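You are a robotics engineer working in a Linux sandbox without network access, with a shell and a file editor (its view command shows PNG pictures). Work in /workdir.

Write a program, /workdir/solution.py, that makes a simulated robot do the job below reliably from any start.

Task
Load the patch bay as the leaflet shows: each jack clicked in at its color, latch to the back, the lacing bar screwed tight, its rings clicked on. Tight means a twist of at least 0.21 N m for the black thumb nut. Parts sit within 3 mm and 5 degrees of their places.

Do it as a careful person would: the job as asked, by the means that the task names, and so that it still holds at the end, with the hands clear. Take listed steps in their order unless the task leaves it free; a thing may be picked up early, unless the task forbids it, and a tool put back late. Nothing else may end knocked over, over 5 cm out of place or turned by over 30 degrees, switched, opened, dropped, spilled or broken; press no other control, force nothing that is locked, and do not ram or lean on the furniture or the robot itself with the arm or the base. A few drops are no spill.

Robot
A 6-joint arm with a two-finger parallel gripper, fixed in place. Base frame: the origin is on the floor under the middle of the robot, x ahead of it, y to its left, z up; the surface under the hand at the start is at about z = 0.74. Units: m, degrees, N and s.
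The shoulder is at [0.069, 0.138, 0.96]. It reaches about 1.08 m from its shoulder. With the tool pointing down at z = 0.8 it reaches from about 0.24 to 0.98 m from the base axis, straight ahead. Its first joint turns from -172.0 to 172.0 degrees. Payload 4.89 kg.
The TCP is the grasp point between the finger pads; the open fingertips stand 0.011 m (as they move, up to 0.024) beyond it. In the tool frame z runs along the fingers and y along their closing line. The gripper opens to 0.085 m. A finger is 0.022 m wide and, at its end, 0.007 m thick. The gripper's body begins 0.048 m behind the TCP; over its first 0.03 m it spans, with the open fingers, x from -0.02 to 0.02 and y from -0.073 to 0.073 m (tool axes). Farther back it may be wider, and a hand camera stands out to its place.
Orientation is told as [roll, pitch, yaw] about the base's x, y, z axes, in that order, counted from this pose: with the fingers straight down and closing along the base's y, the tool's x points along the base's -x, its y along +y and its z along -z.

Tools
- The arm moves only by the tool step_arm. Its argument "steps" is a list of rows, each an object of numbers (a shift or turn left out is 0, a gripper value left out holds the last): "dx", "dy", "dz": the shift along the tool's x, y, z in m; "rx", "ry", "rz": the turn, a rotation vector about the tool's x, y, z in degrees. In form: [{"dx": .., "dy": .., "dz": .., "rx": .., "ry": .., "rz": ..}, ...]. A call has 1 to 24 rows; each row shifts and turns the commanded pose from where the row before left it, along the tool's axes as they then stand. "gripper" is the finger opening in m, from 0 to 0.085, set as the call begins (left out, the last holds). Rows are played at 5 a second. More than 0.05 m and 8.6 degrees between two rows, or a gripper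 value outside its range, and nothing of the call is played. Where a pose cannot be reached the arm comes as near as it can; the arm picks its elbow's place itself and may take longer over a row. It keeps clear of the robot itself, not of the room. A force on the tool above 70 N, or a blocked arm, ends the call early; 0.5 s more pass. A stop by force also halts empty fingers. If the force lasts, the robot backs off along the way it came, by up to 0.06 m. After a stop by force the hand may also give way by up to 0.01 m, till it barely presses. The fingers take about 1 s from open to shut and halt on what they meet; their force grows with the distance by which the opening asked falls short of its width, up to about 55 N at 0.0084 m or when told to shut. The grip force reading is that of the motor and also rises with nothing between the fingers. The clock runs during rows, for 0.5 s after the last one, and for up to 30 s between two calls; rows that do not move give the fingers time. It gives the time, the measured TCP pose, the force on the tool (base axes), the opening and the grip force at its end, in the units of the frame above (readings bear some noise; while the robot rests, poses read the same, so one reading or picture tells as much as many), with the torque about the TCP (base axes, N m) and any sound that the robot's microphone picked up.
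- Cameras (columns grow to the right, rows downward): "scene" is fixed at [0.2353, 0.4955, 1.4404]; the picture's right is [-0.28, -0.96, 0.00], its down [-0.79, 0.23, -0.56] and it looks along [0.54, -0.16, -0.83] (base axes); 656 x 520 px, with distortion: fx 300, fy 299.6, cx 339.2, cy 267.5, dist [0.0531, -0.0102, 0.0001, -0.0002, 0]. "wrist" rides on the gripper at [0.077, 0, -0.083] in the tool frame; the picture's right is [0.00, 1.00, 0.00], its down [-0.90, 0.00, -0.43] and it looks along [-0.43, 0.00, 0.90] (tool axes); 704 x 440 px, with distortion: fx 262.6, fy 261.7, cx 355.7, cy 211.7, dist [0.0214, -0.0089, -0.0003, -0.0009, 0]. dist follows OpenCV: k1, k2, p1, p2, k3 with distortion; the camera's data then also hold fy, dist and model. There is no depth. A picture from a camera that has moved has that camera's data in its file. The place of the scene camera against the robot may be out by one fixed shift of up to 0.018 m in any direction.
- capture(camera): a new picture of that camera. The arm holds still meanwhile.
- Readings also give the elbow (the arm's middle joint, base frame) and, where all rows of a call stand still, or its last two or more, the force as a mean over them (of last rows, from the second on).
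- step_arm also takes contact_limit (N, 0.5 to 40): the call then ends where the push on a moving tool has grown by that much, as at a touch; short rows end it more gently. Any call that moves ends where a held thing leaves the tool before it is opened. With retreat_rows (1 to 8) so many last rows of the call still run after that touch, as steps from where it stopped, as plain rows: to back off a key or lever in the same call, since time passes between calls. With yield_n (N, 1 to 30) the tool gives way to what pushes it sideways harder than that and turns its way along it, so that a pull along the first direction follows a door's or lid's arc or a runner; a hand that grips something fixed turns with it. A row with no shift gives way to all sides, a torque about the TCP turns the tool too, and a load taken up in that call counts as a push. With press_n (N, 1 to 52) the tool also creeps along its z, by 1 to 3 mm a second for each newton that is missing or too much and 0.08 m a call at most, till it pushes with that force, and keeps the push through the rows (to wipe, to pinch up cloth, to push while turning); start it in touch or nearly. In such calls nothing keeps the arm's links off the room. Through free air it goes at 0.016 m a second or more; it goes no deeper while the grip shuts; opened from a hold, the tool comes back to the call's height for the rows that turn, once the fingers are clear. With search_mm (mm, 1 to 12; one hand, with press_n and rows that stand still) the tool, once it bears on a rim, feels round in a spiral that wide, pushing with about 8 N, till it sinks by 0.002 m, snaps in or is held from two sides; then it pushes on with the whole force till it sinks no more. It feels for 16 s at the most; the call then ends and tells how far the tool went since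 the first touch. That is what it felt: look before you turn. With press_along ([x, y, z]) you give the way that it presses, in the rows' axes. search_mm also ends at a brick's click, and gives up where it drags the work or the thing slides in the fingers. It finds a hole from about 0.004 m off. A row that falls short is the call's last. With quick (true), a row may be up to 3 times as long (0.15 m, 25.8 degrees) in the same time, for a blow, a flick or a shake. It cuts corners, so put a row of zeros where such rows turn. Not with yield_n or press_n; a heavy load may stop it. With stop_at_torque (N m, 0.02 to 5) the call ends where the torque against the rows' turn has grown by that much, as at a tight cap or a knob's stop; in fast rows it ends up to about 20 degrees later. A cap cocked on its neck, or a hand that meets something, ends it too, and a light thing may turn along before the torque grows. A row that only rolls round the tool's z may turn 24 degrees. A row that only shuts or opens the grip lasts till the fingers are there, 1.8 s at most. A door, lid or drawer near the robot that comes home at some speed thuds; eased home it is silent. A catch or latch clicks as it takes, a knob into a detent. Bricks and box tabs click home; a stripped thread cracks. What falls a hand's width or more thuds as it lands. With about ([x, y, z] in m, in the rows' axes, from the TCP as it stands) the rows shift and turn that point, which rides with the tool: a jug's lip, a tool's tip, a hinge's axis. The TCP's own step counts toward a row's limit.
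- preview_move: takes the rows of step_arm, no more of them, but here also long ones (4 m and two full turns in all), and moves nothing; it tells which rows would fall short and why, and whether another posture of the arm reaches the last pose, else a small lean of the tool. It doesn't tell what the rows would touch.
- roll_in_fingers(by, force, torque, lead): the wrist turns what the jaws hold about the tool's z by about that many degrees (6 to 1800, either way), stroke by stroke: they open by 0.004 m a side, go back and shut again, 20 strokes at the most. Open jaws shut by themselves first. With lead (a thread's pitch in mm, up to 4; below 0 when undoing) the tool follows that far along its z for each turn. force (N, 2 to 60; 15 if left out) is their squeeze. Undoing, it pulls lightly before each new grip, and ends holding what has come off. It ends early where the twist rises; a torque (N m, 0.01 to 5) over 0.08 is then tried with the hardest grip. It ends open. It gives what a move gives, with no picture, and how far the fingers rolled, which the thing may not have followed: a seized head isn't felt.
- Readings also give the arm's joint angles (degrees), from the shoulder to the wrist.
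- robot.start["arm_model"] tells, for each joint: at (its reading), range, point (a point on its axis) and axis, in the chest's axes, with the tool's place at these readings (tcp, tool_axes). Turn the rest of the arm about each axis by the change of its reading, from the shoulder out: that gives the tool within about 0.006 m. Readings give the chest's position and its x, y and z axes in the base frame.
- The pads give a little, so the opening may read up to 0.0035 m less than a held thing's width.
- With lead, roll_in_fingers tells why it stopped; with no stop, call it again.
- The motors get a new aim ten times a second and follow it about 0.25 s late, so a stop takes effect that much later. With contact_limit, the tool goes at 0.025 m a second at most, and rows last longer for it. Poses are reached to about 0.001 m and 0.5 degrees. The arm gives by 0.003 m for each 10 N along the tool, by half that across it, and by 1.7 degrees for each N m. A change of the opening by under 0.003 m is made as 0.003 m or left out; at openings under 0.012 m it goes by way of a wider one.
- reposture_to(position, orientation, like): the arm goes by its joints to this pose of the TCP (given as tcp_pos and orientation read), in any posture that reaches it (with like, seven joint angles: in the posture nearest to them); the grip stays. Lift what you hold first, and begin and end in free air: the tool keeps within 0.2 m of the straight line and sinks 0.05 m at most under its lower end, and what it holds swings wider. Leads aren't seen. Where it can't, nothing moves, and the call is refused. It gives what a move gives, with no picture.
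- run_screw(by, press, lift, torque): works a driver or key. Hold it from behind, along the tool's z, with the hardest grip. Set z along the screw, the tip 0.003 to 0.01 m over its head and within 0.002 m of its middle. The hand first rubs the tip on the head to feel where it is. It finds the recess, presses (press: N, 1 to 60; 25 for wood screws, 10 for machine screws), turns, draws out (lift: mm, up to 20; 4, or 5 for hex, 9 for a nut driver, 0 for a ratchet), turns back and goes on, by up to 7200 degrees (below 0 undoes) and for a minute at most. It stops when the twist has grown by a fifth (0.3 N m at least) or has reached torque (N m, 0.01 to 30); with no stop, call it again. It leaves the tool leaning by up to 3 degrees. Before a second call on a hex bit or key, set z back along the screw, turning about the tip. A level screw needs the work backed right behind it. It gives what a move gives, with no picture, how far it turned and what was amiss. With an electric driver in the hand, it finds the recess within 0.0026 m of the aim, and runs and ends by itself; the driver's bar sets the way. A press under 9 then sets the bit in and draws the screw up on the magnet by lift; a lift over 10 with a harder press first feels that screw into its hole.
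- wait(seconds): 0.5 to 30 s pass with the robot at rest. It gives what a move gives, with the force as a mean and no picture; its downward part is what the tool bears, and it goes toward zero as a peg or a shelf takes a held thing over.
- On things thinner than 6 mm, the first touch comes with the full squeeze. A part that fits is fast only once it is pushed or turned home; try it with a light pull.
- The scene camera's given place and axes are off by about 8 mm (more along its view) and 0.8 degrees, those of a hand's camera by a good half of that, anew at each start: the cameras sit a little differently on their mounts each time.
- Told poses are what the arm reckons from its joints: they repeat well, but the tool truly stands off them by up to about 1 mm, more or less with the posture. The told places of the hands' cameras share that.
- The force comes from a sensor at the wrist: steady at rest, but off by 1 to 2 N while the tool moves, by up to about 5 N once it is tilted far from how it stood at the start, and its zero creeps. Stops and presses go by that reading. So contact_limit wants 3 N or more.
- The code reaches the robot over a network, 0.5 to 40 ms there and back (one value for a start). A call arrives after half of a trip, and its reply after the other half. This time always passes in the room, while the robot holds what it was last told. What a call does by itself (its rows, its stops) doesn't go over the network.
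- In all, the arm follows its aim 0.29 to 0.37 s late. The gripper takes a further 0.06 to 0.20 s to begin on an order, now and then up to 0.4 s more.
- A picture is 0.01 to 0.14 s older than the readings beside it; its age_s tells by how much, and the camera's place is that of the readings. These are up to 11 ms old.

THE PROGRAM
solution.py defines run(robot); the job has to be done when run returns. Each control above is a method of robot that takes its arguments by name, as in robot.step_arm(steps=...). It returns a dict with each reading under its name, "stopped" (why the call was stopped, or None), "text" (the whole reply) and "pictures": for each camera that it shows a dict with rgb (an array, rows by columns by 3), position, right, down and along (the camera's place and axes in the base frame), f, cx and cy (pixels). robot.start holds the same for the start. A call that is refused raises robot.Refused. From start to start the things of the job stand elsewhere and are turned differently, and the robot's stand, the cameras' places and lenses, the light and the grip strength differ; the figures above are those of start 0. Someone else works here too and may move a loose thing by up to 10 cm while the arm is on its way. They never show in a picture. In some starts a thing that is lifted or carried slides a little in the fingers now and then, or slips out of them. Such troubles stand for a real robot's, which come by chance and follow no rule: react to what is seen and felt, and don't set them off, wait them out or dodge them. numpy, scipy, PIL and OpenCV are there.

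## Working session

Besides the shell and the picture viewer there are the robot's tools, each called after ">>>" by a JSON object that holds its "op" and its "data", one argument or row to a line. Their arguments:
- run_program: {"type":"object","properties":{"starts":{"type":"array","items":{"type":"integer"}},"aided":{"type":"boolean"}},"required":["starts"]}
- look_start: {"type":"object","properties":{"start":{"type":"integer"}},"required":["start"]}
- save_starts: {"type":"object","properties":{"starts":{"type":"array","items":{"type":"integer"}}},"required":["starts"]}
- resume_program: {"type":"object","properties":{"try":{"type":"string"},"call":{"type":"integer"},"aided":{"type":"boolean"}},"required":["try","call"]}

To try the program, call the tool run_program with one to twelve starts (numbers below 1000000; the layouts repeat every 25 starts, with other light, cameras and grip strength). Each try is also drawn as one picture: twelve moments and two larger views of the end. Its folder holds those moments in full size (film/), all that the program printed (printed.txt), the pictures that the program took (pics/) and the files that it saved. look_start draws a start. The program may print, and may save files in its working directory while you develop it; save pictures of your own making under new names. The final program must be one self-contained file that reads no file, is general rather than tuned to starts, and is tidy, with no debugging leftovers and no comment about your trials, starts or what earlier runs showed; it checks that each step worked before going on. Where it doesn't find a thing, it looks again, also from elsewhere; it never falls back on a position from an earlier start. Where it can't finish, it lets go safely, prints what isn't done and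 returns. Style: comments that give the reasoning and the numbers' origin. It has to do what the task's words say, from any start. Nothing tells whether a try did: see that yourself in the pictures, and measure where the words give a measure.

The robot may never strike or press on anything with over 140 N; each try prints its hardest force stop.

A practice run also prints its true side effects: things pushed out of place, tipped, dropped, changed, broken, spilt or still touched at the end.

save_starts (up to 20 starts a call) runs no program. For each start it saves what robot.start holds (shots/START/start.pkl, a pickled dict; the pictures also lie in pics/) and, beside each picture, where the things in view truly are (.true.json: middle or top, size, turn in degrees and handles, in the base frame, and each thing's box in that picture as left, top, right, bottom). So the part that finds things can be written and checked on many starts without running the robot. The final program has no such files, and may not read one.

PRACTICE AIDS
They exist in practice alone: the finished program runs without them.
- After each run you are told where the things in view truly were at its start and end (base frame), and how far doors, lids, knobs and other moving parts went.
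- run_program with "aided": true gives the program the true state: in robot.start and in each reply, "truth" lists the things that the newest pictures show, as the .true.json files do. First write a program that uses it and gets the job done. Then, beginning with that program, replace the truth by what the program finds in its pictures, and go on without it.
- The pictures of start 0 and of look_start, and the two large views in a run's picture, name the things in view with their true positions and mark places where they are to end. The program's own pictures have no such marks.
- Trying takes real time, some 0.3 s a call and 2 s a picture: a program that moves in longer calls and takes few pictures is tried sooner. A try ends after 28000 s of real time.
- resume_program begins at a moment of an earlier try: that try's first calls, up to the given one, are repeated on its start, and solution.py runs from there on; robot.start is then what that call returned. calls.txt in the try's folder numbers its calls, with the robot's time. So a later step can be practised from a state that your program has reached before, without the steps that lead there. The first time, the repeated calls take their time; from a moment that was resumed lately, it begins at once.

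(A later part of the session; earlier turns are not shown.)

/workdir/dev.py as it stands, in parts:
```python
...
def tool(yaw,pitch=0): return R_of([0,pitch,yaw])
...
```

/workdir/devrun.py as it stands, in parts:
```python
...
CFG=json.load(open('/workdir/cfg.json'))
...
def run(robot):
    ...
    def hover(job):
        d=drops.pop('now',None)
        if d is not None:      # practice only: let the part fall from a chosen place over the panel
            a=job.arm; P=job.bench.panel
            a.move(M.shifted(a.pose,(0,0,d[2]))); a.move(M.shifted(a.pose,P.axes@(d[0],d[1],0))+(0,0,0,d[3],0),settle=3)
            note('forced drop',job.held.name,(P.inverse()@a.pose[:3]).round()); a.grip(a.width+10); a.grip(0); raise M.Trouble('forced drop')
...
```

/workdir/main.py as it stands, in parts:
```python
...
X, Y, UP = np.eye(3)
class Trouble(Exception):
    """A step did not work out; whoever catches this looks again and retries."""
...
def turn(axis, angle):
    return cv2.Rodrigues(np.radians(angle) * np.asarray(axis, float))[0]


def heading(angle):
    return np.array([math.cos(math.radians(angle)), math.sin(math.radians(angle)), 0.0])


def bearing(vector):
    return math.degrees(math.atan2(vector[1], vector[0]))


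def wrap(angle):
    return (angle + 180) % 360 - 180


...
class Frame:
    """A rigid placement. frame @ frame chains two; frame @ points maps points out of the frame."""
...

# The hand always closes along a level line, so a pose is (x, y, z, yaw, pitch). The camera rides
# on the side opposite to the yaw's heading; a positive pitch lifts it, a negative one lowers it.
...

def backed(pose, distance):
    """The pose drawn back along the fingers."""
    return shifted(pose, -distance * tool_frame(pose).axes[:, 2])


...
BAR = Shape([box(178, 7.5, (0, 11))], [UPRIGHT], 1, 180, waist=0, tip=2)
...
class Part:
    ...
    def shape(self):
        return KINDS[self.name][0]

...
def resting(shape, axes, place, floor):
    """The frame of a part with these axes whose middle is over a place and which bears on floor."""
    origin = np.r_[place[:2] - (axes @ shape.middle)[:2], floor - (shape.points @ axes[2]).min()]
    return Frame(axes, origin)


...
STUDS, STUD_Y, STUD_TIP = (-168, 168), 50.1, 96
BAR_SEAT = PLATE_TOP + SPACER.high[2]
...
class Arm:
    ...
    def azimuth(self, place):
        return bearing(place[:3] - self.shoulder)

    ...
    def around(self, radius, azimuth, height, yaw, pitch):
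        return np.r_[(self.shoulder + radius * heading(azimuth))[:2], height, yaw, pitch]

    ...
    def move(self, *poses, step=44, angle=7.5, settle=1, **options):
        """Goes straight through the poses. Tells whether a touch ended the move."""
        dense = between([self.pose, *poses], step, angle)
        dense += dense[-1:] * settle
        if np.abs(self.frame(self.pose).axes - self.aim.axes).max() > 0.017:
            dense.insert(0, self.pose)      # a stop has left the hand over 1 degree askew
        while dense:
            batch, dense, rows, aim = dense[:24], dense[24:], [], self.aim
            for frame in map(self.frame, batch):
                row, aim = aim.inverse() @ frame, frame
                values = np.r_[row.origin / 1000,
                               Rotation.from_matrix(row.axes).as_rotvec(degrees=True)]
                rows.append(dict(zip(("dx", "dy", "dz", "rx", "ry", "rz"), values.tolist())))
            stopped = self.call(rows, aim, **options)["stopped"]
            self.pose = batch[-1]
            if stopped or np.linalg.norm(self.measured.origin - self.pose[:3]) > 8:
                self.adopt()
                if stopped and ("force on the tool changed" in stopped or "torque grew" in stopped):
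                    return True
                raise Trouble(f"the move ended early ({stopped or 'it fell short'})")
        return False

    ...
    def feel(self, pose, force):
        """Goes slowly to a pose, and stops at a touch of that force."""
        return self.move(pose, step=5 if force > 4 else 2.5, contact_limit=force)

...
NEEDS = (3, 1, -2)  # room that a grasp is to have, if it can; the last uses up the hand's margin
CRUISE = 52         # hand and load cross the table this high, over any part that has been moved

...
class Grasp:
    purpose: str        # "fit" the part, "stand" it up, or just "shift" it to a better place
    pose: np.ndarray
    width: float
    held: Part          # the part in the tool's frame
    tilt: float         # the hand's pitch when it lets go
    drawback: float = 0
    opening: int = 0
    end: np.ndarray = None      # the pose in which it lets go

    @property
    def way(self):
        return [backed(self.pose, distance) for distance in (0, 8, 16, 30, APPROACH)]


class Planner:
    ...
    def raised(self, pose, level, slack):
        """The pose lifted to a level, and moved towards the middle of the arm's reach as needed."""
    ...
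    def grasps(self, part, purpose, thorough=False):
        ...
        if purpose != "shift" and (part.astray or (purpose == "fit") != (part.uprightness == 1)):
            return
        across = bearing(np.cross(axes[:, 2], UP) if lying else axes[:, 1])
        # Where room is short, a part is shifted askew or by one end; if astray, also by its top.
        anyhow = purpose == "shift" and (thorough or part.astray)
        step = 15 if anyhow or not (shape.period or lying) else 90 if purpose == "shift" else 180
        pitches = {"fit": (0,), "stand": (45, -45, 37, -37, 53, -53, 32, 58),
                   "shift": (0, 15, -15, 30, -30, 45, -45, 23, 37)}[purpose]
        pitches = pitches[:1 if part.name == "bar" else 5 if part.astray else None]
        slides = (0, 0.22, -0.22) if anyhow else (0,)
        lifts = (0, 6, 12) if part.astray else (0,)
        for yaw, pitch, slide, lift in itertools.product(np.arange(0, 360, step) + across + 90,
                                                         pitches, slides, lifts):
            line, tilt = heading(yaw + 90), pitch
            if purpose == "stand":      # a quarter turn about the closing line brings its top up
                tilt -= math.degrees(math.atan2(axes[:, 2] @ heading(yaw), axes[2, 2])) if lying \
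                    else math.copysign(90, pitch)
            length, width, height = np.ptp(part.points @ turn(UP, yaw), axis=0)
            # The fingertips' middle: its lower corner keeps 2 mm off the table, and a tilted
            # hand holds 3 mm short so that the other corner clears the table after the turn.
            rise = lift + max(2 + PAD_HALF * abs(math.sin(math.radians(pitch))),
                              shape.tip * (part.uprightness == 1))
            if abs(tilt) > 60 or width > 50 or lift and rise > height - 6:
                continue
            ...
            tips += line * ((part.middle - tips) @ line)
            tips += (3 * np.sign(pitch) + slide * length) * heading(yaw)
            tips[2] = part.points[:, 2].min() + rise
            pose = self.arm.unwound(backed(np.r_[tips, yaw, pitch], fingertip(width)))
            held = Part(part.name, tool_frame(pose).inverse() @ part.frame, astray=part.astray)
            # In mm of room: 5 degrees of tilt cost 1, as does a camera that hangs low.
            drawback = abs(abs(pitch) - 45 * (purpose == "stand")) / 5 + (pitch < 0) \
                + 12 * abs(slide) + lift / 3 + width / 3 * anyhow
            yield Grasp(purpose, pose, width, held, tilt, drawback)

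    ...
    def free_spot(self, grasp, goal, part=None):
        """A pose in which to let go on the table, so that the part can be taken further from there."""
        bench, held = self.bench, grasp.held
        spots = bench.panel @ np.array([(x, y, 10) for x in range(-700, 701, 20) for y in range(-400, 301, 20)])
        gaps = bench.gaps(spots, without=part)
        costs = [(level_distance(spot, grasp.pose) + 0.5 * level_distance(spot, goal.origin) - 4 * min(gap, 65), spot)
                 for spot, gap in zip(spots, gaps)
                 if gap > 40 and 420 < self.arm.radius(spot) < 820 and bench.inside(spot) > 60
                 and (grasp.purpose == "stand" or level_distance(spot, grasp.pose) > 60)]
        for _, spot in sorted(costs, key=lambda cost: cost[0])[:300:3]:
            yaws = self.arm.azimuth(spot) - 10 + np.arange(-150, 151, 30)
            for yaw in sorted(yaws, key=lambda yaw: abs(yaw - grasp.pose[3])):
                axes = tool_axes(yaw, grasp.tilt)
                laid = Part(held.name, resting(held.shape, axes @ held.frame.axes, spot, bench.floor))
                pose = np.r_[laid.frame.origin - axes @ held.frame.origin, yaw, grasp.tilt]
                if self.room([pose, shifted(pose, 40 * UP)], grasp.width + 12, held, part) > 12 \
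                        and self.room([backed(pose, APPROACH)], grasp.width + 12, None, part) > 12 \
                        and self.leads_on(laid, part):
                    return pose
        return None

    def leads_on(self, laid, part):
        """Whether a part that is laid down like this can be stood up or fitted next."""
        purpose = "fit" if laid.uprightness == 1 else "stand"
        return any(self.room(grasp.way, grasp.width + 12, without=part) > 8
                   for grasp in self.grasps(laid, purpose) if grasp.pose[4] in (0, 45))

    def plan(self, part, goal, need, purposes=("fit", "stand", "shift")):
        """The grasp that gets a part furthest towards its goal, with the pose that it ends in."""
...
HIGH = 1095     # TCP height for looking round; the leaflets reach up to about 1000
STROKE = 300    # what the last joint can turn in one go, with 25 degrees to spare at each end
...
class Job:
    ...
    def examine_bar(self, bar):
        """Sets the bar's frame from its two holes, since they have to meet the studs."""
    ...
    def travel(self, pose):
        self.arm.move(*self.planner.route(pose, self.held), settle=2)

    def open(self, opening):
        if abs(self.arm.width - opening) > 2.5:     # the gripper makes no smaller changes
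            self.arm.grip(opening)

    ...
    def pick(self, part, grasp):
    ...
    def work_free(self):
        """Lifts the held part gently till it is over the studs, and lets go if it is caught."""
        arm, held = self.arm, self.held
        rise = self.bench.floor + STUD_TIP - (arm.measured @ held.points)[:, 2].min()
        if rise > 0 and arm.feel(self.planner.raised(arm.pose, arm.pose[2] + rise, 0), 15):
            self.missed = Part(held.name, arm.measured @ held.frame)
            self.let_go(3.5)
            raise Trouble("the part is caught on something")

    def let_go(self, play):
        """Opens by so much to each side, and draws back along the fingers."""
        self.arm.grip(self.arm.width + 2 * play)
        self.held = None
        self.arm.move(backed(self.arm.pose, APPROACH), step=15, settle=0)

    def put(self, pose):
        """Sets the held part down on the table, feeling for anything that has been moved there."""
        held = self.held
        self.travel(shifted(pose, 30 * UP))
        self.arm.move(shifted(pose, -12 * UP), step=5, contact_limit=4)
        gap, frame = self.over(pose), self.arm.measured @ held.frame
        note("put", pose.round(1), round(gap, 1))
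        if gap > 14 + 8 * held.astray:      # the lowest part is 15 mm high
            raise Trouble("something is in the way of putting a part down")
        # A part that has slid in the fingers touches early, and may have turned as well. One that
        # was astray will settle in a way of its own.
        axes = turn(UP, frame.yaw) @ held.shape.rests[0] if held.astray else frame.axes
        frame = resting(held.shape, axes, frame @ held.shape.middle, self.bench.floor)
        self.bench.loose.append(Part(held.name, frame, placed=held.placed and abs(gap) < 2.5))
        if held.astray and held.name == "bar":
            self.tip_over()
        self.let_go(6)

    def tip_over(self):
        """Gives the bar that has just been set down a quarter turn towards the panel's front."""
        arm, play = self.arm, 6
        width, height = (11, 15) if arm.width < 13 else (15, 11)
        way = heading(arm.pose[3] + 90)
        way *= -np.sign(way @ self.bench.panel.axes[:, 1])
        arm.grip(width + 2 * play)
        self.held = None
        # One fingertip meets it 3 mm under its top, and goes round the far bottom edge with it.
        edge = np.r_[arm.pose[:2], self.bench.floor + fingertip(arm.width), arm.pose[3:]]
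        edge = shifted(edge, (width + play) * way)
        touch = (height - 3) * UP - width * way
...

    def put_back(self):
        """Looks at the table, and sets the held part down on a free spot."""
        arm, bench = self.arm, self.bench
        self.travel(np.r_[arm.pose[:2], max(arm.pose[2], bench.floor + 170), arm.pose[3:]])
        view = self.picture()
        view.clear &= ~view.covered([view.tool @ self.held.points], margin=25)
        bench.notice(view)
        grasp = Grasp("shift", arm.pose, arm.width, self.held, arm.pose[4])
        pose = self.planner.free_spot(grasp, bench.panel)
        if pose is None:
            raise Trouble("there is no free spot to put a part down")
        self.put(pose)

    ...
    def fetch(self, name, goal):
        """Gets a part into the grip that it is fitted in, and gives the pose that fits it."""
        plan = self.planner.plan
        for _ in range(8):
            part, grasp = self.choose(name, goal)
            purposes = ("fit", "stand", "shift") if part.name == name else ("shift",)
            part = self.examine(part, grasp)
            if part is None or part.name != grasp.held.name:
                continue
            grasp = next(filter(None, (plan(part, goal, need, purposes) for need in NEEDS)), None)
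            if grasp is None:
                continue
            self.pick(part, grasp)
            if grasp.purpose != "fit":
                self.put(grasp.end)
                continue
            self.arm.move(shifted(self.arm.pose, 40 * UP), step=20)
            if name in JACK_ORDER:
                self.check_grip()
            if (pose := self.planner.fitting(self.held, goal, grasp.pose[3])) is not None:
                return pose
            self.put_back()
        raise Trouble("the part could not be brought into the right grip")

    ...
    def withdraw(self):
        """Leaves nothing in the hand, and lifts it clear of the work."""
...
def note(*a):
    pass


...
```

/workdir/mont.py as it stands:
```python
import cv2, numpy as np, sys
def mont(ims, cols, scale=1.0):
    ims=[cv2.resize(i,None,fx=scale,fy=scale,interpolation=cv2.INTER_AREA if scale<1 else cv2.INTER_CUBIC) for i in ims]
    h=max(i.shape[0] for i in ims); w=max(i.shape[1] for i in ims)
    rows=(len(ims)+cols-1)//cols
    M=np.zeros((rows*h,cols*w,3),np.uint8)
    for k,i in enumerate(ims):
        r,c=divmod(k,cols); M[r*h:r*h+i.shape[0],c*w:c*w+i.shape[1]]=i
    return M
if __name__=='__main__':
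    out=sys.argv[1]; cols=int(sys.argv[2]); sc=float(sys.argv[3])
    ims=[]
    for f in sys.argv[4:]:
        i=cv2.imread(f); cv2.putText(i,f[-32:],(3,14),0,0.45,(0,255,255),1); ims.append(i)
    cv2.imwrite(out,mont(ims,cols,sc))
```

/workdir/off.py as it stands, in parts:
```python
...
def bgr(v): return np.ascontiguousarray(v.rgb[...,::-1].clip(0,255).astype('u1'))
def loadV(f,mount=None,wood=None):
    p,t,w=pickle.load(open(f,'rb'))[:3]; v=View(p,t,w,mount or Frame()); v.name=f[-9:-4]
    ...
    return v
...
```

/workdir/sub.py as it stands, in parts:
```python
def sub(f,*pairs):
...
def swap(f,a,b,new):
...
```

>>> {"op": "run_program", "data": {
  "starts": [0,3,5]
}}

```text
start 0: the program ran to its end; ended at 245 s after 111 calls; force stops 0; side effects: none; picture: runs/028_start0/film.png
truly, at the start (base frame, m): lacing bar middle [0.747, 0.482, 0.748], turned -83.0 degrees; bar spacer middle [0.465, 0.464, 0.761], turned -88.0 degrees; bar spacer middle [0.68, -0.062, 0.761], turned -142.0 degrees; blue network jack middle [0.474, 0.229, 0.748], turned -103.0 degrees; blue network jack middle [0.546, 0.727, 0.748], turned 66.0 degrees; yellow network jack middle [0.452, 0.622, 0.748], turned 46.0 degrees; blue network jack middle [0.544, 0.449, 0.748], turned 119.0 degrees; cream coax coupler middle [0.465, 0.41, 0.748], turned -43.0 degrees; red network jack middle [0.421, 0.205, 0.748], turned -114.0 degrees; green network jack middle [0.523, 0.337, 0.748], turned -105.0 degrees; blue network jack middle [0.38, 0.665, 0.748], turned -179.0 degrees; yellow network jack middle [0.55, 0.562, 0.748], turned -134.0 degrees; cream coax coupler middle [0.468, 0.685, 0.748], turned 59.0 degrees; red network jack middle [0.456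, 0.123, 0.748], turned 114.0 degrees; green network jack middle [0.53, 0.194, 0.748], turned -106.0 degrees; black thumb nut middle [0.655, 0.72, 0.749], turned -120.0 degrees
truly, at the end (base frame, m): lacing bar middle [0.629, 0.035, 0.748], turned 144.0 degrees; bar spacer middle [0.465, 0.464, 0.761], turned -88.0 degrees; bar spacer middle [0.68, -0.062, 0.761], turned -142.0 degrees; blue network jack middle [0.474, 0.229, 0.748], turned -103.0 degrees; blue network jack middle [0.546, 0.727, 0.748], turned 66.0 degrees; yellow network jack middle [0.452, 0.622, 0.748], turned 46.0 degrees; blue network jack middle [0.544, 0.449, 0.748], turned 119.0 degrees; cream coax coupler middle [0.465, 0.41, 0.748], turned -43.0 degrees; red network jack middle [0.421, 0.205, 0.748], turned -114.0 degrees; green network jack middle [0.523, 0.337, 0.748], turned -105.0 degrees; blue network jack middle [0.38, 0.665, 0.748], turned -179.0 degrees; yellow network jack middle [0.55, 0.562, 0.748], turned -134.0 degrees; cream coax coupler middle [0.468, 0.685, 0.748], turned 59.0 degrees; red network jack middle [0.456, 0.123, 0.748], turned 114.0 degrees; green network jack middle [0.53, 0.194, 0.748], turned -106.0 degrees; black thumb nut middle [0.655, 0.72, 0.749], turned -120.0 degrees

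start 3: the program ran to its end; ended at 234 s after 109 calls; force stops 0; side effects: none; picture: runs/028_start3/film.png
truly, at the start (base frame, m): lacing bar middle [0.749, 0.344, 0.748], turned 89.0 degrees; bar spacer middle [0.723, 0.745, 0.761], turned -166.0 degrees; bar spacer middle [0.471, 0.019, 0.761], turned 103.0 degrees; blue network jack middle [0.547, 0.239, 0.748], turned 57.0 degrees; blue network jack middle [0.495, 0.589, 0.748], turned 156.0 degrees; yellow network jack middle [0.482, 0.436, 0.748], turned -74.0 degrees; blue network jack middle [0.532, 0.294, 0.748], turned 78.0 degrees; cream coax coupler middle [0.455, 0.18, 0.748], turned -145.0 degrees; red network jack middle [0.442, 0.092, 0.748], turned 83.0 degrees; green network jack middle [0.566, 0.128, 0.748], turned 146.0 degrees; blue network jack middle [0.437, 0.546, 0.748], turned -97.0 degrees; yellow network jack middle [0.548, 0.414, 0.748], turned -120.0 degrees; cream coax coupler middle [0.418, 0.294, 0.748], turned 38.0 degrees; red network jack middle [0.524, -0.074, 0.748], turned 136.0 degrees; green network jack middle [0.507, 0.107, 0.748], turned 50.0 degrees; black thumb nut middle [0.474, 0.33, 0.749], turned -16.0 degrees
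truly, at the end (base frame, m): lacing bar middle [0.75, 0.42, 0.748], turned 81.0 degrees; bar spacer middle [0.723, 0.745, 0.761], turned -166.0 degrees; bar spacer middle [0.471, 0.019, 0.761], turned 103.0 degrees; blue network jack middle [0.547, 0.239, 0.748], turned 57.0 degrees; blue network jack middle [0.495, 0.589, 0.748], turned 156.0 degrees; yellow network jack middle [0.482, 0.436, 0.748], turned -74.0 degrees; blue network jack middle [0.532, 0.294, 0.748], turned 78.0 degrees; cream coax coupler middle [0.455, 0.18, 0.748], turned -145.0 degrees; red network jack middle [0.442, 0.092, 0.748], turned 83.0 degrees; green network jack middle [0.566, 0.128, 0.748], turned 146.0 degrees; blue network jack middle [0.437, 0.546, 0.748], turned -97.0 degrees; yellow network jack middle [0.548, 0.414, 0.748], turned -120.0 degrees; cream coax coupler middle [0.418, 0.294, 0.748], turned 38.0 degrees; red network jack middle [0.524, -0.074, 0.748], turned 136.0 degrees; green network jack middle [0.507, 0.107, 0.748], turned 50.0 degrees; black thumb nut middle [0.474, 0.33, 0.749], turned -16.0 degrees

start 5: the program ran to its end; ended at 195 s after 88 calls; force stops 0; side effects: none; picture: runs/028_start5/film.png
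truly, at the start (base frame, m): lacing bar middle [0.402, 0.713, 0.748], turned -44.0 degrees; bar spacer middle [0.275, 0.505, 0.761], turned 159.0 degrees; bar spacer middle [0.587, 0.478, 0.761], turned -42.0 degrees; blue network jack middle [0.33, 0.479, 0.748], turned -55.0 degrees; blue network jack middle [0.17, 0.684, 0.748], turned 51.0 degrees; yellow network jack middle [0.107, 0.626, 0.748], turned -16.0 degrees; blue network jack middle [0.231, 0.606, 0.748], turned -134.0 degrees; cream coax coupler middle [0.157, 0.53, 0.748], turned -128.0 degrees; red network jack middle [0.531, 0.398, 0.748], turned 139.0 degrees; green network jack middle [0.381, 0.498, 0.748], turned -23.0 degrees; blue network jack middle [0.051, 0.663, 0.748], turned 15.0 degrees; yellow network jack middle [0.126, 0.711, 0.748], turned 21.0 degrees; cream coax coupler middle [0.273, 0.579, 0.748], turned -93.0 degrees; red network jack middle [0.434, 0.358, 0.748], turned -75.0 degrees; green network jack middle [0.257, 0.439, 0.748], turned -30.0 degrees; black thumb nut middle [-0.025, 0.746, 0.749], turned 153.0 degrees
truly, at the end (base frame, m): lacing bar middle [0.479, 0.678, 0.748], turned -42.0 degrees; bar spacer middle [0.275, 0.505, 0.761], turned 159.0 degrees; blue network jack middle [0.33, 0.479, 0.748], turned -55.0 degrees; blue network jack middle [0.17, 0.684, 0.748], turned 51.0 degrees; yellow network jack middle [0.107, 0.626, 0.748], turned -16.0 degrees; blue network jack middle [0.231, 0.606, 0.748], turned -134.0 degrees; cream coax coupler middle [0.157, 0.53, 0.748], turned -128.0 degrees; green network jack middle [0.381, 0.498, 0.748], turned -23.0 degrees; blue network jack middle [0.051, 0.663, 0.748], turned 15.0 degrees; yellow network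 jack middle [0.126, 0.711, 0.748], turned 21.0 degrees; cream coax coupler middle [0.273, 0.579, 0.748], turned -93.0 degrees; green network jack middle [0.257, 0.439, 0.748], turned -30.0 degrees; black thumb nut middle [-0.025, 0.746, 0.749], turned 153.0 degrees; black thumb nut middle [0.349, 0.384, 0.749], turned 42.0 degrees; cable ring middle [0.096, 0.803, 0.752], turned -70.0 degrees; cable ring middle [0.653, 0.414, 0.752], turned 93.0 degrees
^^
  File "/workdir/main.py", line 410, in move
    raise Trouble(f"the move ended early ({stopped or 'it fell short'})")
main.Trouble: the move ended early (stopped in row 7: the held thing left the tool; the commanded pose is now the measured one)
```

```bash
cd /workdir; for s in 0 3; do grep -v "^   #" runs/028_start$s/log.txt | tr '\n' ';' | cut -c1-1800; echo; done; grep -A12 "] put" runs/028_start3/log.txt | head -9 | cut -c1-190; python - <<'E'
from off import *
import re
ims=[]
for run in ['runs/028_start0','runs/028_start3']:
  for l in open(run+'/log.txt'):
    if ' exam ' in l:
        n=int(l.split()[-1]); v=loadV(run+'/V%04d.pkl'%n); ims.append(bgr(v)[40:200])
cv2.imwrite('v/a.png',mont(ims,2,1))
E
```

```text
[42] bearings [611.5 400.5 739.3] -89.95 [-2.1  5.6 -2.2] bbybcrgbycrg {'nut': 1};[44] dot -168 0.99;[44] dot 168 0.99;[44] dot -100 0.96;[44] dot 0 0.97;[44] dot 100 0.96;[44] bar 1.96 2 3;[44] exam 0 True False 44;[48] pick bar shift [746.4 483.1 764.7 -83.4   0. ] 27 width 14.8 [0.3 0.  0.1];[52] put [451.4 540.4 764.7  44.1   0. ] 0.4;[58] dot -168 0.4;[58] dot 168 0.28;[58] dot -100 0.34;[58] dot 0 0.06;[58] dot 100 0.19;[58] bar 1.62 0 0;[60] dot -168 0.99;[60] dot 168 0.99;[60] dot -100 0.98;[60] dot 0 0.98;[60] dot 100 0.98;[60] bar 1.63 2 3;[60] exam 1 True False 60;[64] pick bar shift [448.1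 543.  764.7  44.2   0. ] 27 width 14.8 [0.2 0.  0.3];[67] put [571.7 120.5 764.7  93.3   0. ] 0.4;[73] dot -168 0.99;[73] dot 168 0.98;[73] dot -100 0.97;[73] dot 0 0.97;[73] dot 100 0.95;[73] bar 1.96 2 3;[73] exam 2 True False 73;[77] pick bar shift [566.6 120.8 764.7 -86.4   0. ] 27 width 14.8 [-0.1 -0.   0. ];[80] put [611.8  80.5 764.7 -31.7   0. ] -0.1;[86] dot -168 0.99;[86] dot 168 0.97;[86] dot -100 0.97;[86] dot 0 0.97;[86] dot 100 0.96;[86] bar 1.95 2 3;[86] exam 3 True False 86;[90] pick bar shift [609.3  75.4 764.7 -31.7   0. ] 27 width 14.8 [-0.7  0.   0.3];[93] put [571.8  20.5 764.7  52.3   0. ] -0.1;[99] dot -168 0.99;[99] dot 168 0.98;[99] dot -100 0.97;[99] dot 0 0.98;[99] dot 100 0.96;[99] bar 1.96 2 3;[99] exam 4 True False 99;[103] pick bar shift [568.3  25.2 764.7  52.1   0. ] 27 width 14.8 [ 0.  -0.  -0.1];[106] put [631.8  40.5 764.7 -35.9   0. ] -0.6;

[42] bearings [612.2 300.3 741.2] -89.97 [-0.   2.6 -3.9] bbybcrgbycrg {};[44] dot -168 0.99;[44] dot 168 0.99;[44] dot -100 0.97;[44] dot 0 0.98;[44] dot 100 0.97;[44] bar 1.96 2 3;[44] exam 0 True False 44;[48] pick bar shift [749.9 344.2 766.6  88.7   0. ] 27 width 14.8 [ 0.  -0.   0.4];[51] put [772.1 400.4 766.6  79.4   0. ] 0.5;[57] dot -168 0.99;[57] dot 168 0.99;[57] dot -100 0.97;[57] dot 0 0.99;[57] dot 100 0.98;[57] bar 1.96 2 3;[57] exam 1 True False 57;[61] pick bar shift [768.7 402.  766.6  79.    0. ] 27 width 14.8 [ 0.4 -0.  -0.2];[64] put [772.2 340.4 766.6  75.6   0. ] 1.4;[70] dot -168 0.99;[70] dot 168 0.99;[70] dot -100 0.97;[70] dot 0 0.99;[70] dot 100 0.97;[70] bar 1.96 2 3;[70] exam 2 True False 70;[74] pick bar shift [769.9 340.2 766.6  75.7   0. ] 27 width 14.8 [-0.   0.   0.2];[77] put [772.1 400.4 766.6  79.4   0. ] 0.2;[83] dot -168 0.99;[83] dot 168 0.99;[83] dot -100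 0.98;[83] dot 0 0.99;[83] dot 100 0.98;[83] bar 1.97 2 3;[83] exam 3 True False 83;[87] pick bar shift [ 769.9  401.6  766.6 -100.5    0. ] 27 width 14.8 [-0.2  0.   0.2];[90] put [ 772.2  340.4  766.6 -104.4    0. ] -0.0;[97] dot -168 0.99;[97] dot 168 0.99;[97] dot -100 0.98;[97] dot 0 0.99;[97] dot 100 0.97;[97] bar 1.95 2 3;[97] exam 4 True False 97;[101] pick bar shift [767.7 340.9 766.6  75.5   0. ] 27 width 14.8 [0.3 0.  0.4];[104] put [752.1 420.4 766.6  81.3   0. ] 0.2;

[51] put [772.1 400.4 766.6  79.4   0. ] 0.5
   #52 step_arm 1 {'gripper': 0.027} t=103.6 [0.7722, 0.4005, 0.7671] [0.1, 0.0, 79.4] F=[0.3, 0.1, 0.1] w=0.0269  
   #53 step_arm 12 {'contact_limit': 15} t=106.7 [0.7495, 0.4048, 0.781] [0.1, 0.1, 79.4] F=[0.0, 0.2, 0.3] w=0.0269  
   #54 step_arm 1 {'gripper': 0.0389} t=107.7 [0.7495, 0.4048, 0.7809] [0.1, 0.1, 79.4] F=[-0.2, 0.3, -0.3] w=0.0389  
   #55 step_arm 3 {} t=109.0 [0.7493, 0.4049, 0.8261] [0.1, 0.0, 79.4] F=[-0.2, 0.4, -0.2] w=0.0389  
   #56 step_arm 15 {} t=112.7 [0.8109, 0.3929, 0.8654] [-0.1, 4.9, -10.5] F=[-0.4, 0.6, 0.1] w=0.0389  
[57] dot -168 0.99
[57] dot 168 0.99
[57] dot -100 0.97
```

View /workdir/v/a.png

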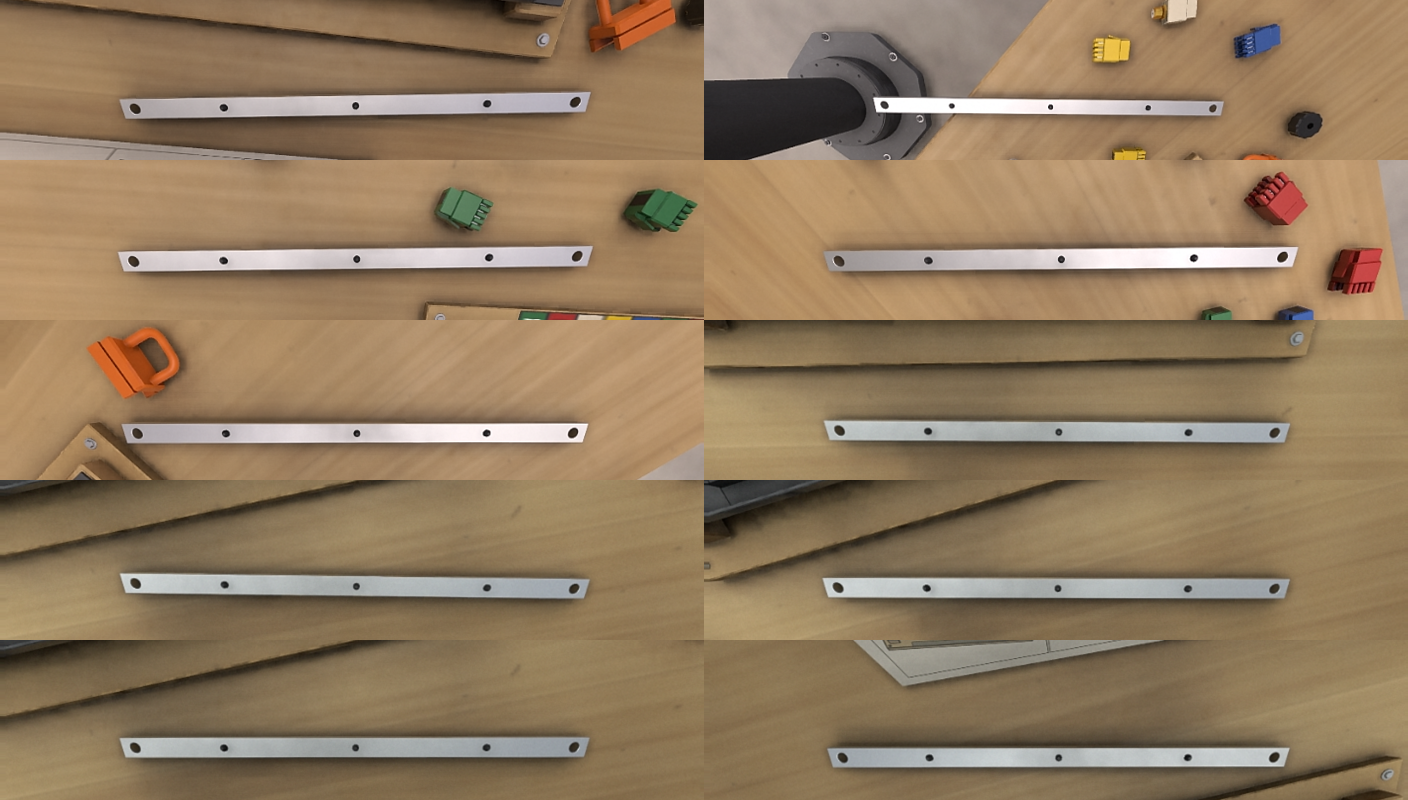

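```bash
cd /workdir; grep -n "np.r_\[" src/p[1256]*.py | cut -c1-170; grep -n "around(\|tool_axes(" src/*.py | cut -c1-170
```

```text
src/p1_geometry.py:99:    return pose + np.r_[shift, 0, 0]
src/p1_geometry.py:229:    origin = np.r_[place[:2] - (axes @ shape.middle)[:2], floor - (shape.points @ axes[2]).min()]
src/p2_arm.py:47:        wrist = np.r_[tcp[:2], at[4, 2]]      # the model is given with the tool pointing down
src/p2_arm.py:79:        return np.r_[pose[:3], centre + wrap(pose[3] - centre), pose[4]]
src/p2_arm.py:82:        return np.r_[(self.shoulder + radius * heading(azimuth))[:2], height, yaw, pitch]
src/p2_arm.py:86:        ends = [np.r_[self.radius(pose), self.azimuth(pose), pose[2:]] for pose in (a, b)]
src/p2_arm.py:148:                values = np.r_[row.origin / 1000,
src/p2_arm.py:164:        self.pose = np.r_[self.aim.origin, rough + wrap(self.aim.yaw - rough),
src/p5_bench.py:262:        return self.arm.unwound(np.r_[point - tool_axes(yaw, pitch) @ sight, yaw, pitch])
src/p5_bench.py:291:            tips = part.frame @ np.r_[shape.middle[:2], shape.waist]
src/p5_bench.py:295:            pose = self.arm.unwound(backed(np.r_[tips, yaw, pitch], fingertip(width)))
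src/p5_bench.py:327:            pose = self.arm.unwound(np.r_[tool.origin, tool.yaw, 0])
src/p5_bench.py:346:                pose = np.r_[laid.frame.origin - axes @ held.frame.origin, yaw, grasp.tilt]
src/p6_job.py:38:            above = np.r_[arm.pose[:2], HIGH, arm.pose[3:]]
src/p6_job.py:295:        edge = np.r_[arm.pose[:2], self.bench.floor + fingertip(arm.width), arm.pose[3:]]
src/p6_job.py:304:        self.travel(np.r_[arm.pose[:2], max(arm.pose[2], bench.floor + 170), arm.pose[3:]])
src/p6_job.py:322:                self.search(missed.name, np.r_[missed.middle[:2], bench.floor])
src/p6_job.py:403:            arm.move(np.r_[arm.pose[:2], pose[2] + entry + 8, arm.pose[3:]], step=5)
src/p6_job.py:414:                arm.feel(np.r_[arm.pose[:2], pose[2] - 3, arm.pose[3:]], 4)
src/p6_job.py:424:        first = np.r_[pose[:3], arm.azimuth(pose) - 10 + STROKE / 2, 0]
src/p6_job.py:510:            self.travel(self.planner.raised(np.r_[arm.pose[:4], 0], self.bench.floor + 250, 0))
src/p1_geometry.py:90:def tool_axes(yaw, pitch):
src/p1_geometry.py:95:    return Frame(tool_axes(pose[3], pose[4]), pose[:3])
src/p2_arm.py:64:        return Frame(axes @ tool_axes(0, 0), 1000 * np.array(self.reply["tcp_pos"]))
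src/p2_arm.py:81:    def around(self, radius, azimuth, height, yaw, pitch):
src/p2_arm.py:87:        return [self.around(*p) for p in np.linspace(*ends, 2 + int(abs(ends[0][1] - ends[1][1]) / 20))]
src/p5_bench.py:253:            lifted = self.arm.around(radius + np.clip(600 - radius, -step, step), azimuth,
src/p5_bench.py:262:        return self.arm.unwound(np.r_[point - tool_axes(yaw, pitch) @ sight, yaw, pitch])
src/p5_bench.py:344:                axes = tool_axes(yaw, grasp.tilt)
src/p6_job.py:34:        pose = arm.around(radius, azimuth, HIGH, azimuth, pitch)
```

```bash
cd /workdir; python - <<'E'
from sub import *
swap('p1_geometry.py','# The hand always closes along','def backed','''# A pose of the hand is (x, y, z, yaw, pitch, roll). The camera rides on the side opposite to the
# yaw's heading; a positive pitch lifts it, a negative one lowers it.

def pose_at(place, yaw, pitch=0, roll=0):
    return np.r_[place[:3], yaw, pitch, roll]


def tool_axes(yaw, pitch, roll=0):
    return turn(UP, yaw) @ turn(Y, pitch) @ turn(X, roll) @ np.diag([-1.0, 1.0, -1.0])


def tool_frame(pose):
    return Frame(tool_axes(*pose[3:]), pose[:3])


def shifted(pose, shift):
    return np.r_[pose[:3] + shift, pose[3:]]


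def at_height(pose, height):
    return np.r_[pose[:2], height, pose[3:]]


''')
sub('p2_arm.py',('centre + wrap(pose[3] - centre), pose[4]]','centre + wrap(pose[3] - centre), pose[4:]]'),
('''    def around(self, radius, azimuth, height, yaw, pitch):
        return np.r_[(self.shoulder + radius * heading(azimuth))[:2], height, yaw, pitch]''',
'''    def around(self, radius, azimuth, height, *angles):
        return at_height(pose_at(self.shoulder + radius * heading(azimuth), *angles), height)'''),
('''        if np.abs(self.frame(self.pose).axes - self.aim.axes).max() > 0.017:
            dense.insert(0, self.pose)      # a stop has left the hand over 1 degree askew
''',''),
('''        self.pose = np.r_[self.aim.origin, rough + wrap(self.aim.yaw - rough),
                          self.reply["orientation"][1]]''','''        roll, pitch, yaw = Rotation.from_matrix(self.aim.axes @ tool_axes(0, 0)).as_euler("xyz", True)
        self.pose = pose_at(self.aim.origin, rough + wrap(yaw - rough), pitch, roll)'''))
sub('p5_bench.py',('np.r_[point - tool_axes(yaw, pitch) @ sight, yaw, pitch]','pose_at(point - tool_axes(yaw, pitch) @ sight, yaw, pitch)'),
('np.r_[tips, yaw, pitch]','pose_at(tips, yaw, pitch)'),('np.r_[tool.origin, tool.yaw, 0]','pose_at(tool.origin, tool.yaw)'),
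('''    drawback: float = 0
''','''    bank: float = 0     # and its roll
    drawback: float = 0
'''),
('''        pitches = pitches[:1 if part.name == "bar" else 5 if part.astray else None]
        slides = (0, 0.22, -0.22) if anyhow else (0,)
        lifts = (0, 6, 12) if part.astray else (0,)
''','''        slides = (0, 0.22, -0.22) if anyhow else (0,)
        lifts = (0,)
        if part.name == "bar":      # to be turned over, it is held so short that it topples off the pad
            pitches, lifts = (0,), (3 * part.astray,)
        elif part.astray:
            pitches, lifts = pitches[:5], (0, 6, 12)
'''),
('''            yield Grasp(purpose, pose, width, held, tilt, drawback)''','''            bank = BANK * round(axes[:, 0] @ heading(yaw)) if part.name == "bar" and part.astray else 0
            yield Grasp(purpose, pose, width, held, tilt, bank, drawback)'''),
('''                axes = tool_axes(yaw, grasp.tilt)
''','''                axes = tool_axes(yaw, grasp.tilt, grasp.bank)
'''),
('''                pose = np.r_[laid.frame.origin - axes @ held.frame.origin, yaw, grasp.tilt]
''','''                place = laid.frame.origin - axes @ held.frame.origin + TOPPLE * bool(grasp.bank) * UP
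                pose = pose_at(place, yaw, grasp.tilt, grasp.bank)
'''),
('''                        and self.leads_on(laid, part):''','''                        and min(map(bench.inside, laid.frame @ held.shape.corners)) > 10 \\
                        and self.leads_on(laid, part):'''),
('''CRUISE = 52 ''','''BANK, TOPPLE = 48, 8    # the bar falls on to its next face from this roll, so high over the table
CRUISE = 52 '''))
swap('p6_job.py','        if held.astray and held.name == "bar":','    def put_back','''        self.let_go(6)

    def turn_over(self, pose):
        """Lets the bar topple from the rolled hand; it is then looked at to see how it fell."""
        self.travel(shifted(pose, 30 * UP))
        if self.arm.feel(pose, 6):
            raise Trouble("something is in the way of turning the bar over")
        frame = self.arm.measured @ self.held.frame
        flat = resting(BAR, turn(UP, bearing(frame.axes[:, 0])), frame @ BAR.middle, self.bench.floor)
        self.bench.loose.append(Part("bar", flat))
        self.let_go(6)

''')
sub('p6_job.py',('np.r_[arm.pose[:2], HIGH, arm.pose[3:]]','at_height(arm.pose, HIGH)'),
('np.r_[arm.pose[:2], max(arm.pose[2], bench.floor + 170), arm.pose[3:]]','at_height(arm.pose, max(arm.pose[2], bench.floor + 170))'),
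('np.r_[arm.pose[:2], pose[2] + entry + 8, arm.pose[3:]]','at_height(arm.pose, pose[2] + entry + 8)'),
('np.r_[arm.pose[:2], pose[2] - 3, arm.pose[3:]]','at_height(arm.pose, pose[2] - 3)'),
('np.r_[pose[:3], arm.azimuth(pose) - 10 + STROKE / 2, 0]','pose_at(pose, arm.azimuth(pose) - 10 + STROKE / 2)'),
('np.r_[arm.pose[:4], 0]','pose_at(arm.pose, arm.pose[3])'),
('''                self.put(grasp.end)
''','''                (self.turn_over if grasp.bank else self.put)(grasp.end)
'''),
('''        axes = turn(UP, frame.yaw) @ held.shape.rests[0] if held.astray else frame.axes
''','''        axes = turn(UP, frame.yaw) @ held.shape.rests[0] if held.astray else frame.axes
'''),
('self.planner.raised(arm.pose, arm.pose[2] + rise, 0)','self.planner.raised(arm.pose, arm.pose[2] + rise, 0)'))
s=open('devrun.py').read()
s=s.replace("+(0,0,0,d[3],0)","+(0,0,0,d[3],0,0)")
open('devrun.py','w').write(s)
E
./build.sh; cat > x_tip.py <<'E'
import main
main.BANK,main.TOPPLE=CFG['bank']
b=job.bench; goal=b.panel@Frame(origin=(0,STUD_Y,BAR_SEAT))
for i in range(6):
    bar=next(p for p in b.loose if p.name=='bar')
    seen=job.examine_bar(bar); note('exam',i,seen is not None,bar.astray,r.n)
    bar.astray=True
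    g=next(filter(None,(job.planner.plan(bar,goal,need) for need in NEEDS)))
    job.pick(bar,g); job.turn_over(g.end)
job.withdraw()
E
echo '{"exp":"x_tip.py","per":{"0":{"bank":[48,8]},"3":{"bank":[55,14]}}}' > cfg.json
```

```text
(no output)
```

>>> {"op": "run_program", "data": {
  "starts": [0,3]
}}

```text
start 0: the program ran to its end; ended at 255 s after 107 calls; force stops 0; side effects: none; picture: runs/029_start0/film.png
truly, at the start (base frame, m): lacing bar middle [0.747, 0.482, 0.748], turned -83.0 degrees; bar spacer middle [0.465, 0.464, 0.761], turned -88.0 degrees; bar spacer middle [0.68, -0.062, 0.761], turned -142.0 degrees; blue network jack middle [0.474, 0.229, 0.748], turned -103.0 degrees; blue network jack middle [0.546, 0.727, 0.748], turned 66.0 degrees; yellow network jack middle [0.452, 0.622, 0.748], turned 46.0 degrees; blue network jack middle [0.544, 0.449, 0.748], turned 119.0 degrees; cream coax coupler middle [0.465, 0.41, 0.748], turned -43.0 degrees; red network jack middle [0.421, 0.205, 0.748], turned -114.0 degrees; green network jack middle [0.523, 0.337, 0.748], turned -105.0 degrees; blue network jack middle [0.38, 0.665, 0.748], turned -179.0 degrees; yellow network jack middle [0.55, 0.562, 0.748], turned -134.0 degrees; cream coax coupler middle [0.468, 0.685, 0.748], turned 59.0 degrees; red network jack middle [0.456, 0.123, 0.748], turned 114.0 degrees; green network jack middle [0.53, 0.194, 0.748], turned -106.0 degrees; black thumb nut middle [0.655, 0.72, 0.749], turned -120.0 degrees
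truly, at the end (base frame, m): lacing bar middle [0.659, 0.027, 0.748], turned 142.0 degrees; bar spacer middle [0.465, 0.464, 0.761], turned -88.0 degrees; bar spacer middle [0.68, -0.062, 0.761], turned -142.0 degrees; blue network jack middle [0.474, 0.229, 0.748], turned -103.0 degrees; blue network jack middle [0.546, 0.727, 0.748], turned 66.0 degrees; yellow network jack middle [0.452, 0.622, 0.748], turned 46.0 degrees; blue network jack middle [0.544, 0.449, 0.748], turned 119.0 degrees; cream coax coupler middle [0.465, 0.41, 0.748], turned -43.0 degrees; red network jack middle [0.421, 0.205, 0.748], turned -114.0 degrees; green network jack middle [0.523, 0.337, 0.748], turned -105.0 degrees; blue network jack middle [0.38, 0.665, 0.748], turned -179.0 degrees; yellow network jack middle [0.55, 0.562, 0.748], turned -134.0 degrees; cream coax coupler middle [0.468, 0.685, 0.748], turned 59.0 degrees; red network jack middle [0.456, 0.123, 0.748], turned 114.0 degrees; green network jack middle [0.53, 0.194, 0.748], turned -106.0 degrees; black thumb nut middle [0.655, 0.72, 0.749], turned -120.0 degrees

start 3: the program ran to its end; ended at 251 s after 106 calls; force stops 0; side effects: none; picture: runs/029_start3/film.png
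truly, at the start (base frame, m): lacing bar middle [0.749, 0.344, 0.748], turned 89.0 degrees; bar spacer middle [0.723, 0.745, 0.761], turned -166.0 degrees; bar spacer middle [0.471, 0.019, 0.761], turned 103.0 degrees; blue network jack middle [0.547, 0.239, 0.748], turned 57.0 degrees; blue network jack middle [0.495, 0.589, 0.748], turned 156.0 degrees; yellow network jack middle [0.482, 0.436, 0.748], turned -74.0 degrees; blue network jack middle [0.532, 0.294, 0.748], turned 78.0 degrees; cream coax coupler middle [0.455, 0.18, 0.748], turned -145.0 degrees; red network jack middle [0.442, 0.092, 0.748], turned 83.0 degrees; green network jack middle [0.566, 0.128, 0.748], turned 146.0 degrees; blue network jack middle [0.437, 0.546, 0.748], turned -97.0 degrees; yellow network jack middle [0.548, 0.414, 0.748], turned -120.0 degrees; cream coax coupler middle [0.418, 0.294, 0.748], turned 38.0 degrees; red network jack middle [0.524, -0.074, 0.748], turned 136.0 degrees; green network jack middle [0.507, 0.107, 0.748], turned 50.0 degrees; black thumb nut middle [0.474, 0.33, 0.749], turned -16.0 degrees
truly, at the end (base frame, m): lacing bar middle [0.68, -0.074, 0.748], turned -48.0 degrees; bar spacer middle [0.723, 0.745, 0.761], turned -166.0 degrees; bar spacer middle [0.471, 0.019, 0.761], turned 103.0 degrees; blue network jack middle [0.547, 0.239, 0.748], turned 57.0 degrees; blue network jack middle [0.495, 0.589, 0.748], turned 156.0 degrees; yellow network jack middle [0.482, 0.436, 0.748], turned -74.0 degrees; blue network jack middle [0.532, 0.294, 0.748], turned 78.0 degrees; cream coax coupler middle [0.455, 0.18, 0.748], turned -145.0 degrees; red network jack middle [0.442, 0.092, 0.748], turned 83.0 degrees; green network jack middle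 [0.566, 0.128, 0.748], turned 146.0 degrees; blue network jack middle [0.437, 0.546, 0.748], turned -97.0 degrees; yellow network jack middle [0.548, 0.414, 0.748], turned -120.0 degrees; cream coax coupler middle [0.418, 0.294, 0.748], turned 38.0 degrees; red network jack middle [0.524, -0.074, 0.748], turned 136.0 degrees; green network jack middle [0.507, 0.107, 0.748], turned 50.0 degrees; black thumb nut middle [0.474, 0.33, 0.749], turned -16.0 degrees
```

```bash
cd /workdir; for s in 0 3; do grep -v "^   #\| dot " runs/029_start$s/log.txt | tr '\n' ';' | cut -c1-1800; echo; done; grep -A6 "] pick" runs/029_start3/log.txt | head -7 | cut -c1-190; cat > t24.py <<'E'
from off import *
import sys
ims=[]
for run in sys.argv[1:]:
  for l in open('runs/'+run+'/log.txt'):
    if ' exam ' in l:
        n=int(l.split()[-1]); v=loadV('runs/'+run+'/V%04d.pkl'%n); ims.append(bgr(v)[70:170,100:600])
cv2.imwrite('v/a.png',mont(ims,3,1))
E
python t24.py 029_start0 029_start3
```

```text
[42] bearings [611.5 400.5 739.4] -89.96 [-2.1  5.7 -2.4] bbybcrgbycrg {'nut': 1};[44] bar 1.96 2 3;[44] exam 0 True False 44;[48] pick bar shift [746.5 483.2 767.8 -83.4   0.    0. ] 27 width 14.8 [0.3 0.  0.3];[56] bar 1.96 2 3;[56] exam 1 True False 56;[59] pick bar shift [740.6  19.3 767.8  81.5   0.    0. ] 27 width 15.2 [ 0.1  0.  -0.1];[67] bar 1.96 2 3;[67] exam 2 True False 67;[70] pick bar shift [776.4 -33.5 767.8 -42.8   0.    0. ] 27 width 15.2 [-0.1  0.  -0.5];[77] bar 1.96 2 3;[77] exam 3 True False 77;[80] pick bar shift [739.2  18.9 767.8 -98.1   0.    0. ] 27 width 14.8 [ 0.2 -0.   0.2];[87] bar 1.95 2 3;[87] exam 4 True False 87;[90] pick bar shift [677.   28.1 767.8 -37.8   0.    0. ] 27 width 14.8 [0.4 0.  0.4];[97] bar 1.94 2 3;[97] exam 5 True False 97;[100] pick bar shift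 [615.4 107.7 767.8 -29.5   0.    0. ] 27 width 14.8 [ 0.1  0.  -0.1];

[42] bearings [612.2 300.3 741.2] -89.95 [-0.1  2.3 -3.8] bbybcrgbycrg {};[44] bar 1.96 2 3;[44] exam 0 True False 44;[48] pick bar shift [749.4 344.6 769.6  88.7   0.    0. ] 27 width 14.8 [0.3 0.  0.5];[56] bar 1.93 2 3;[56] exam 1 True False 56;[59] pick bar shift [818.8 -57.1 769.6 -73.6   0.    0. ] 27 width 14.8 [ 0.   0.  -0.2];[66] bar 1.96 2 3;[66] exam 2 True False 66;[69] pick bar shift [770.9 -86.8 769.6  12.    0.    0. ] 27 width 14.8 [-0.   0.   0.2];[76] bar 1.96 2 3;[76] exam 3 True False 76;[79] pick bar shift [ 711.  -110.2  769.6 -170.2    0.     0. ] 27 width 14.8 [-0.3 -0.  -0.7];[86] bar 1.95 2 3;[86] exam 4 True False 86;[89] pick bar shift [769.3 -66.6 769.6  13.3   0.    0. ] 27 width 14.8 [ 0.4  0.  -0.1];[96] bar 1.95 2 3;[96] exam 5 True False 96;[99] pick bar shift [ 729.9 -107.6  769.6    9.4    0.     0. ] 27 width 14.8 [-0.6 -0.  -0.5];

[48] pick bar shift [749.4 344.6 769.6  88.7   0.    0. ] 27 width 14.8 [0.3 0.  0.5]
   #49 step_arm 21 {'contact_limit': 15} t=99.8 [0.7488, 0.3448, 0.8651] [-0.1, -0.1, 88.8] F=[-0.3, 0.5, -1.4] w=0.0148  
   #50 step_arm 24 {} t=106.0 [0.6583, 0.0312, 0.9016] [41.5, 0.0, -33.9] F=[1.3, 1.3, -1.2] w=0.0148  
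   #51 step_arm 14 {} t=109.4 [0.7943, -0.0642, 0.8073] [55.0, 0.0, -74.6] F=[0.5, 1.1, -2.0] w=0.0148  
   #52 step_arm 7 {'contact_limit': 6} t=111.5 [0.7943, -0.0641, 0.7775] [55.0, 0.0, -74.6] F=[0.8, 0.9, -1.3] w=0.0148  
   #53 step_arm 1 {'gripper': 0.0268} t=112.5 [0.7943, -0.0641, 0.7776] [55.0, 0.0, -74.6] F=[0.8, 1.2, -0.8] w=0.0269  
   #54 step_arm 3 {} t=113.8 [0.759, -0.0741, 0.8034] [55.0, 0.0, -74.6] F=[0.7, 0.8, -1.2] w=0.0269  
```

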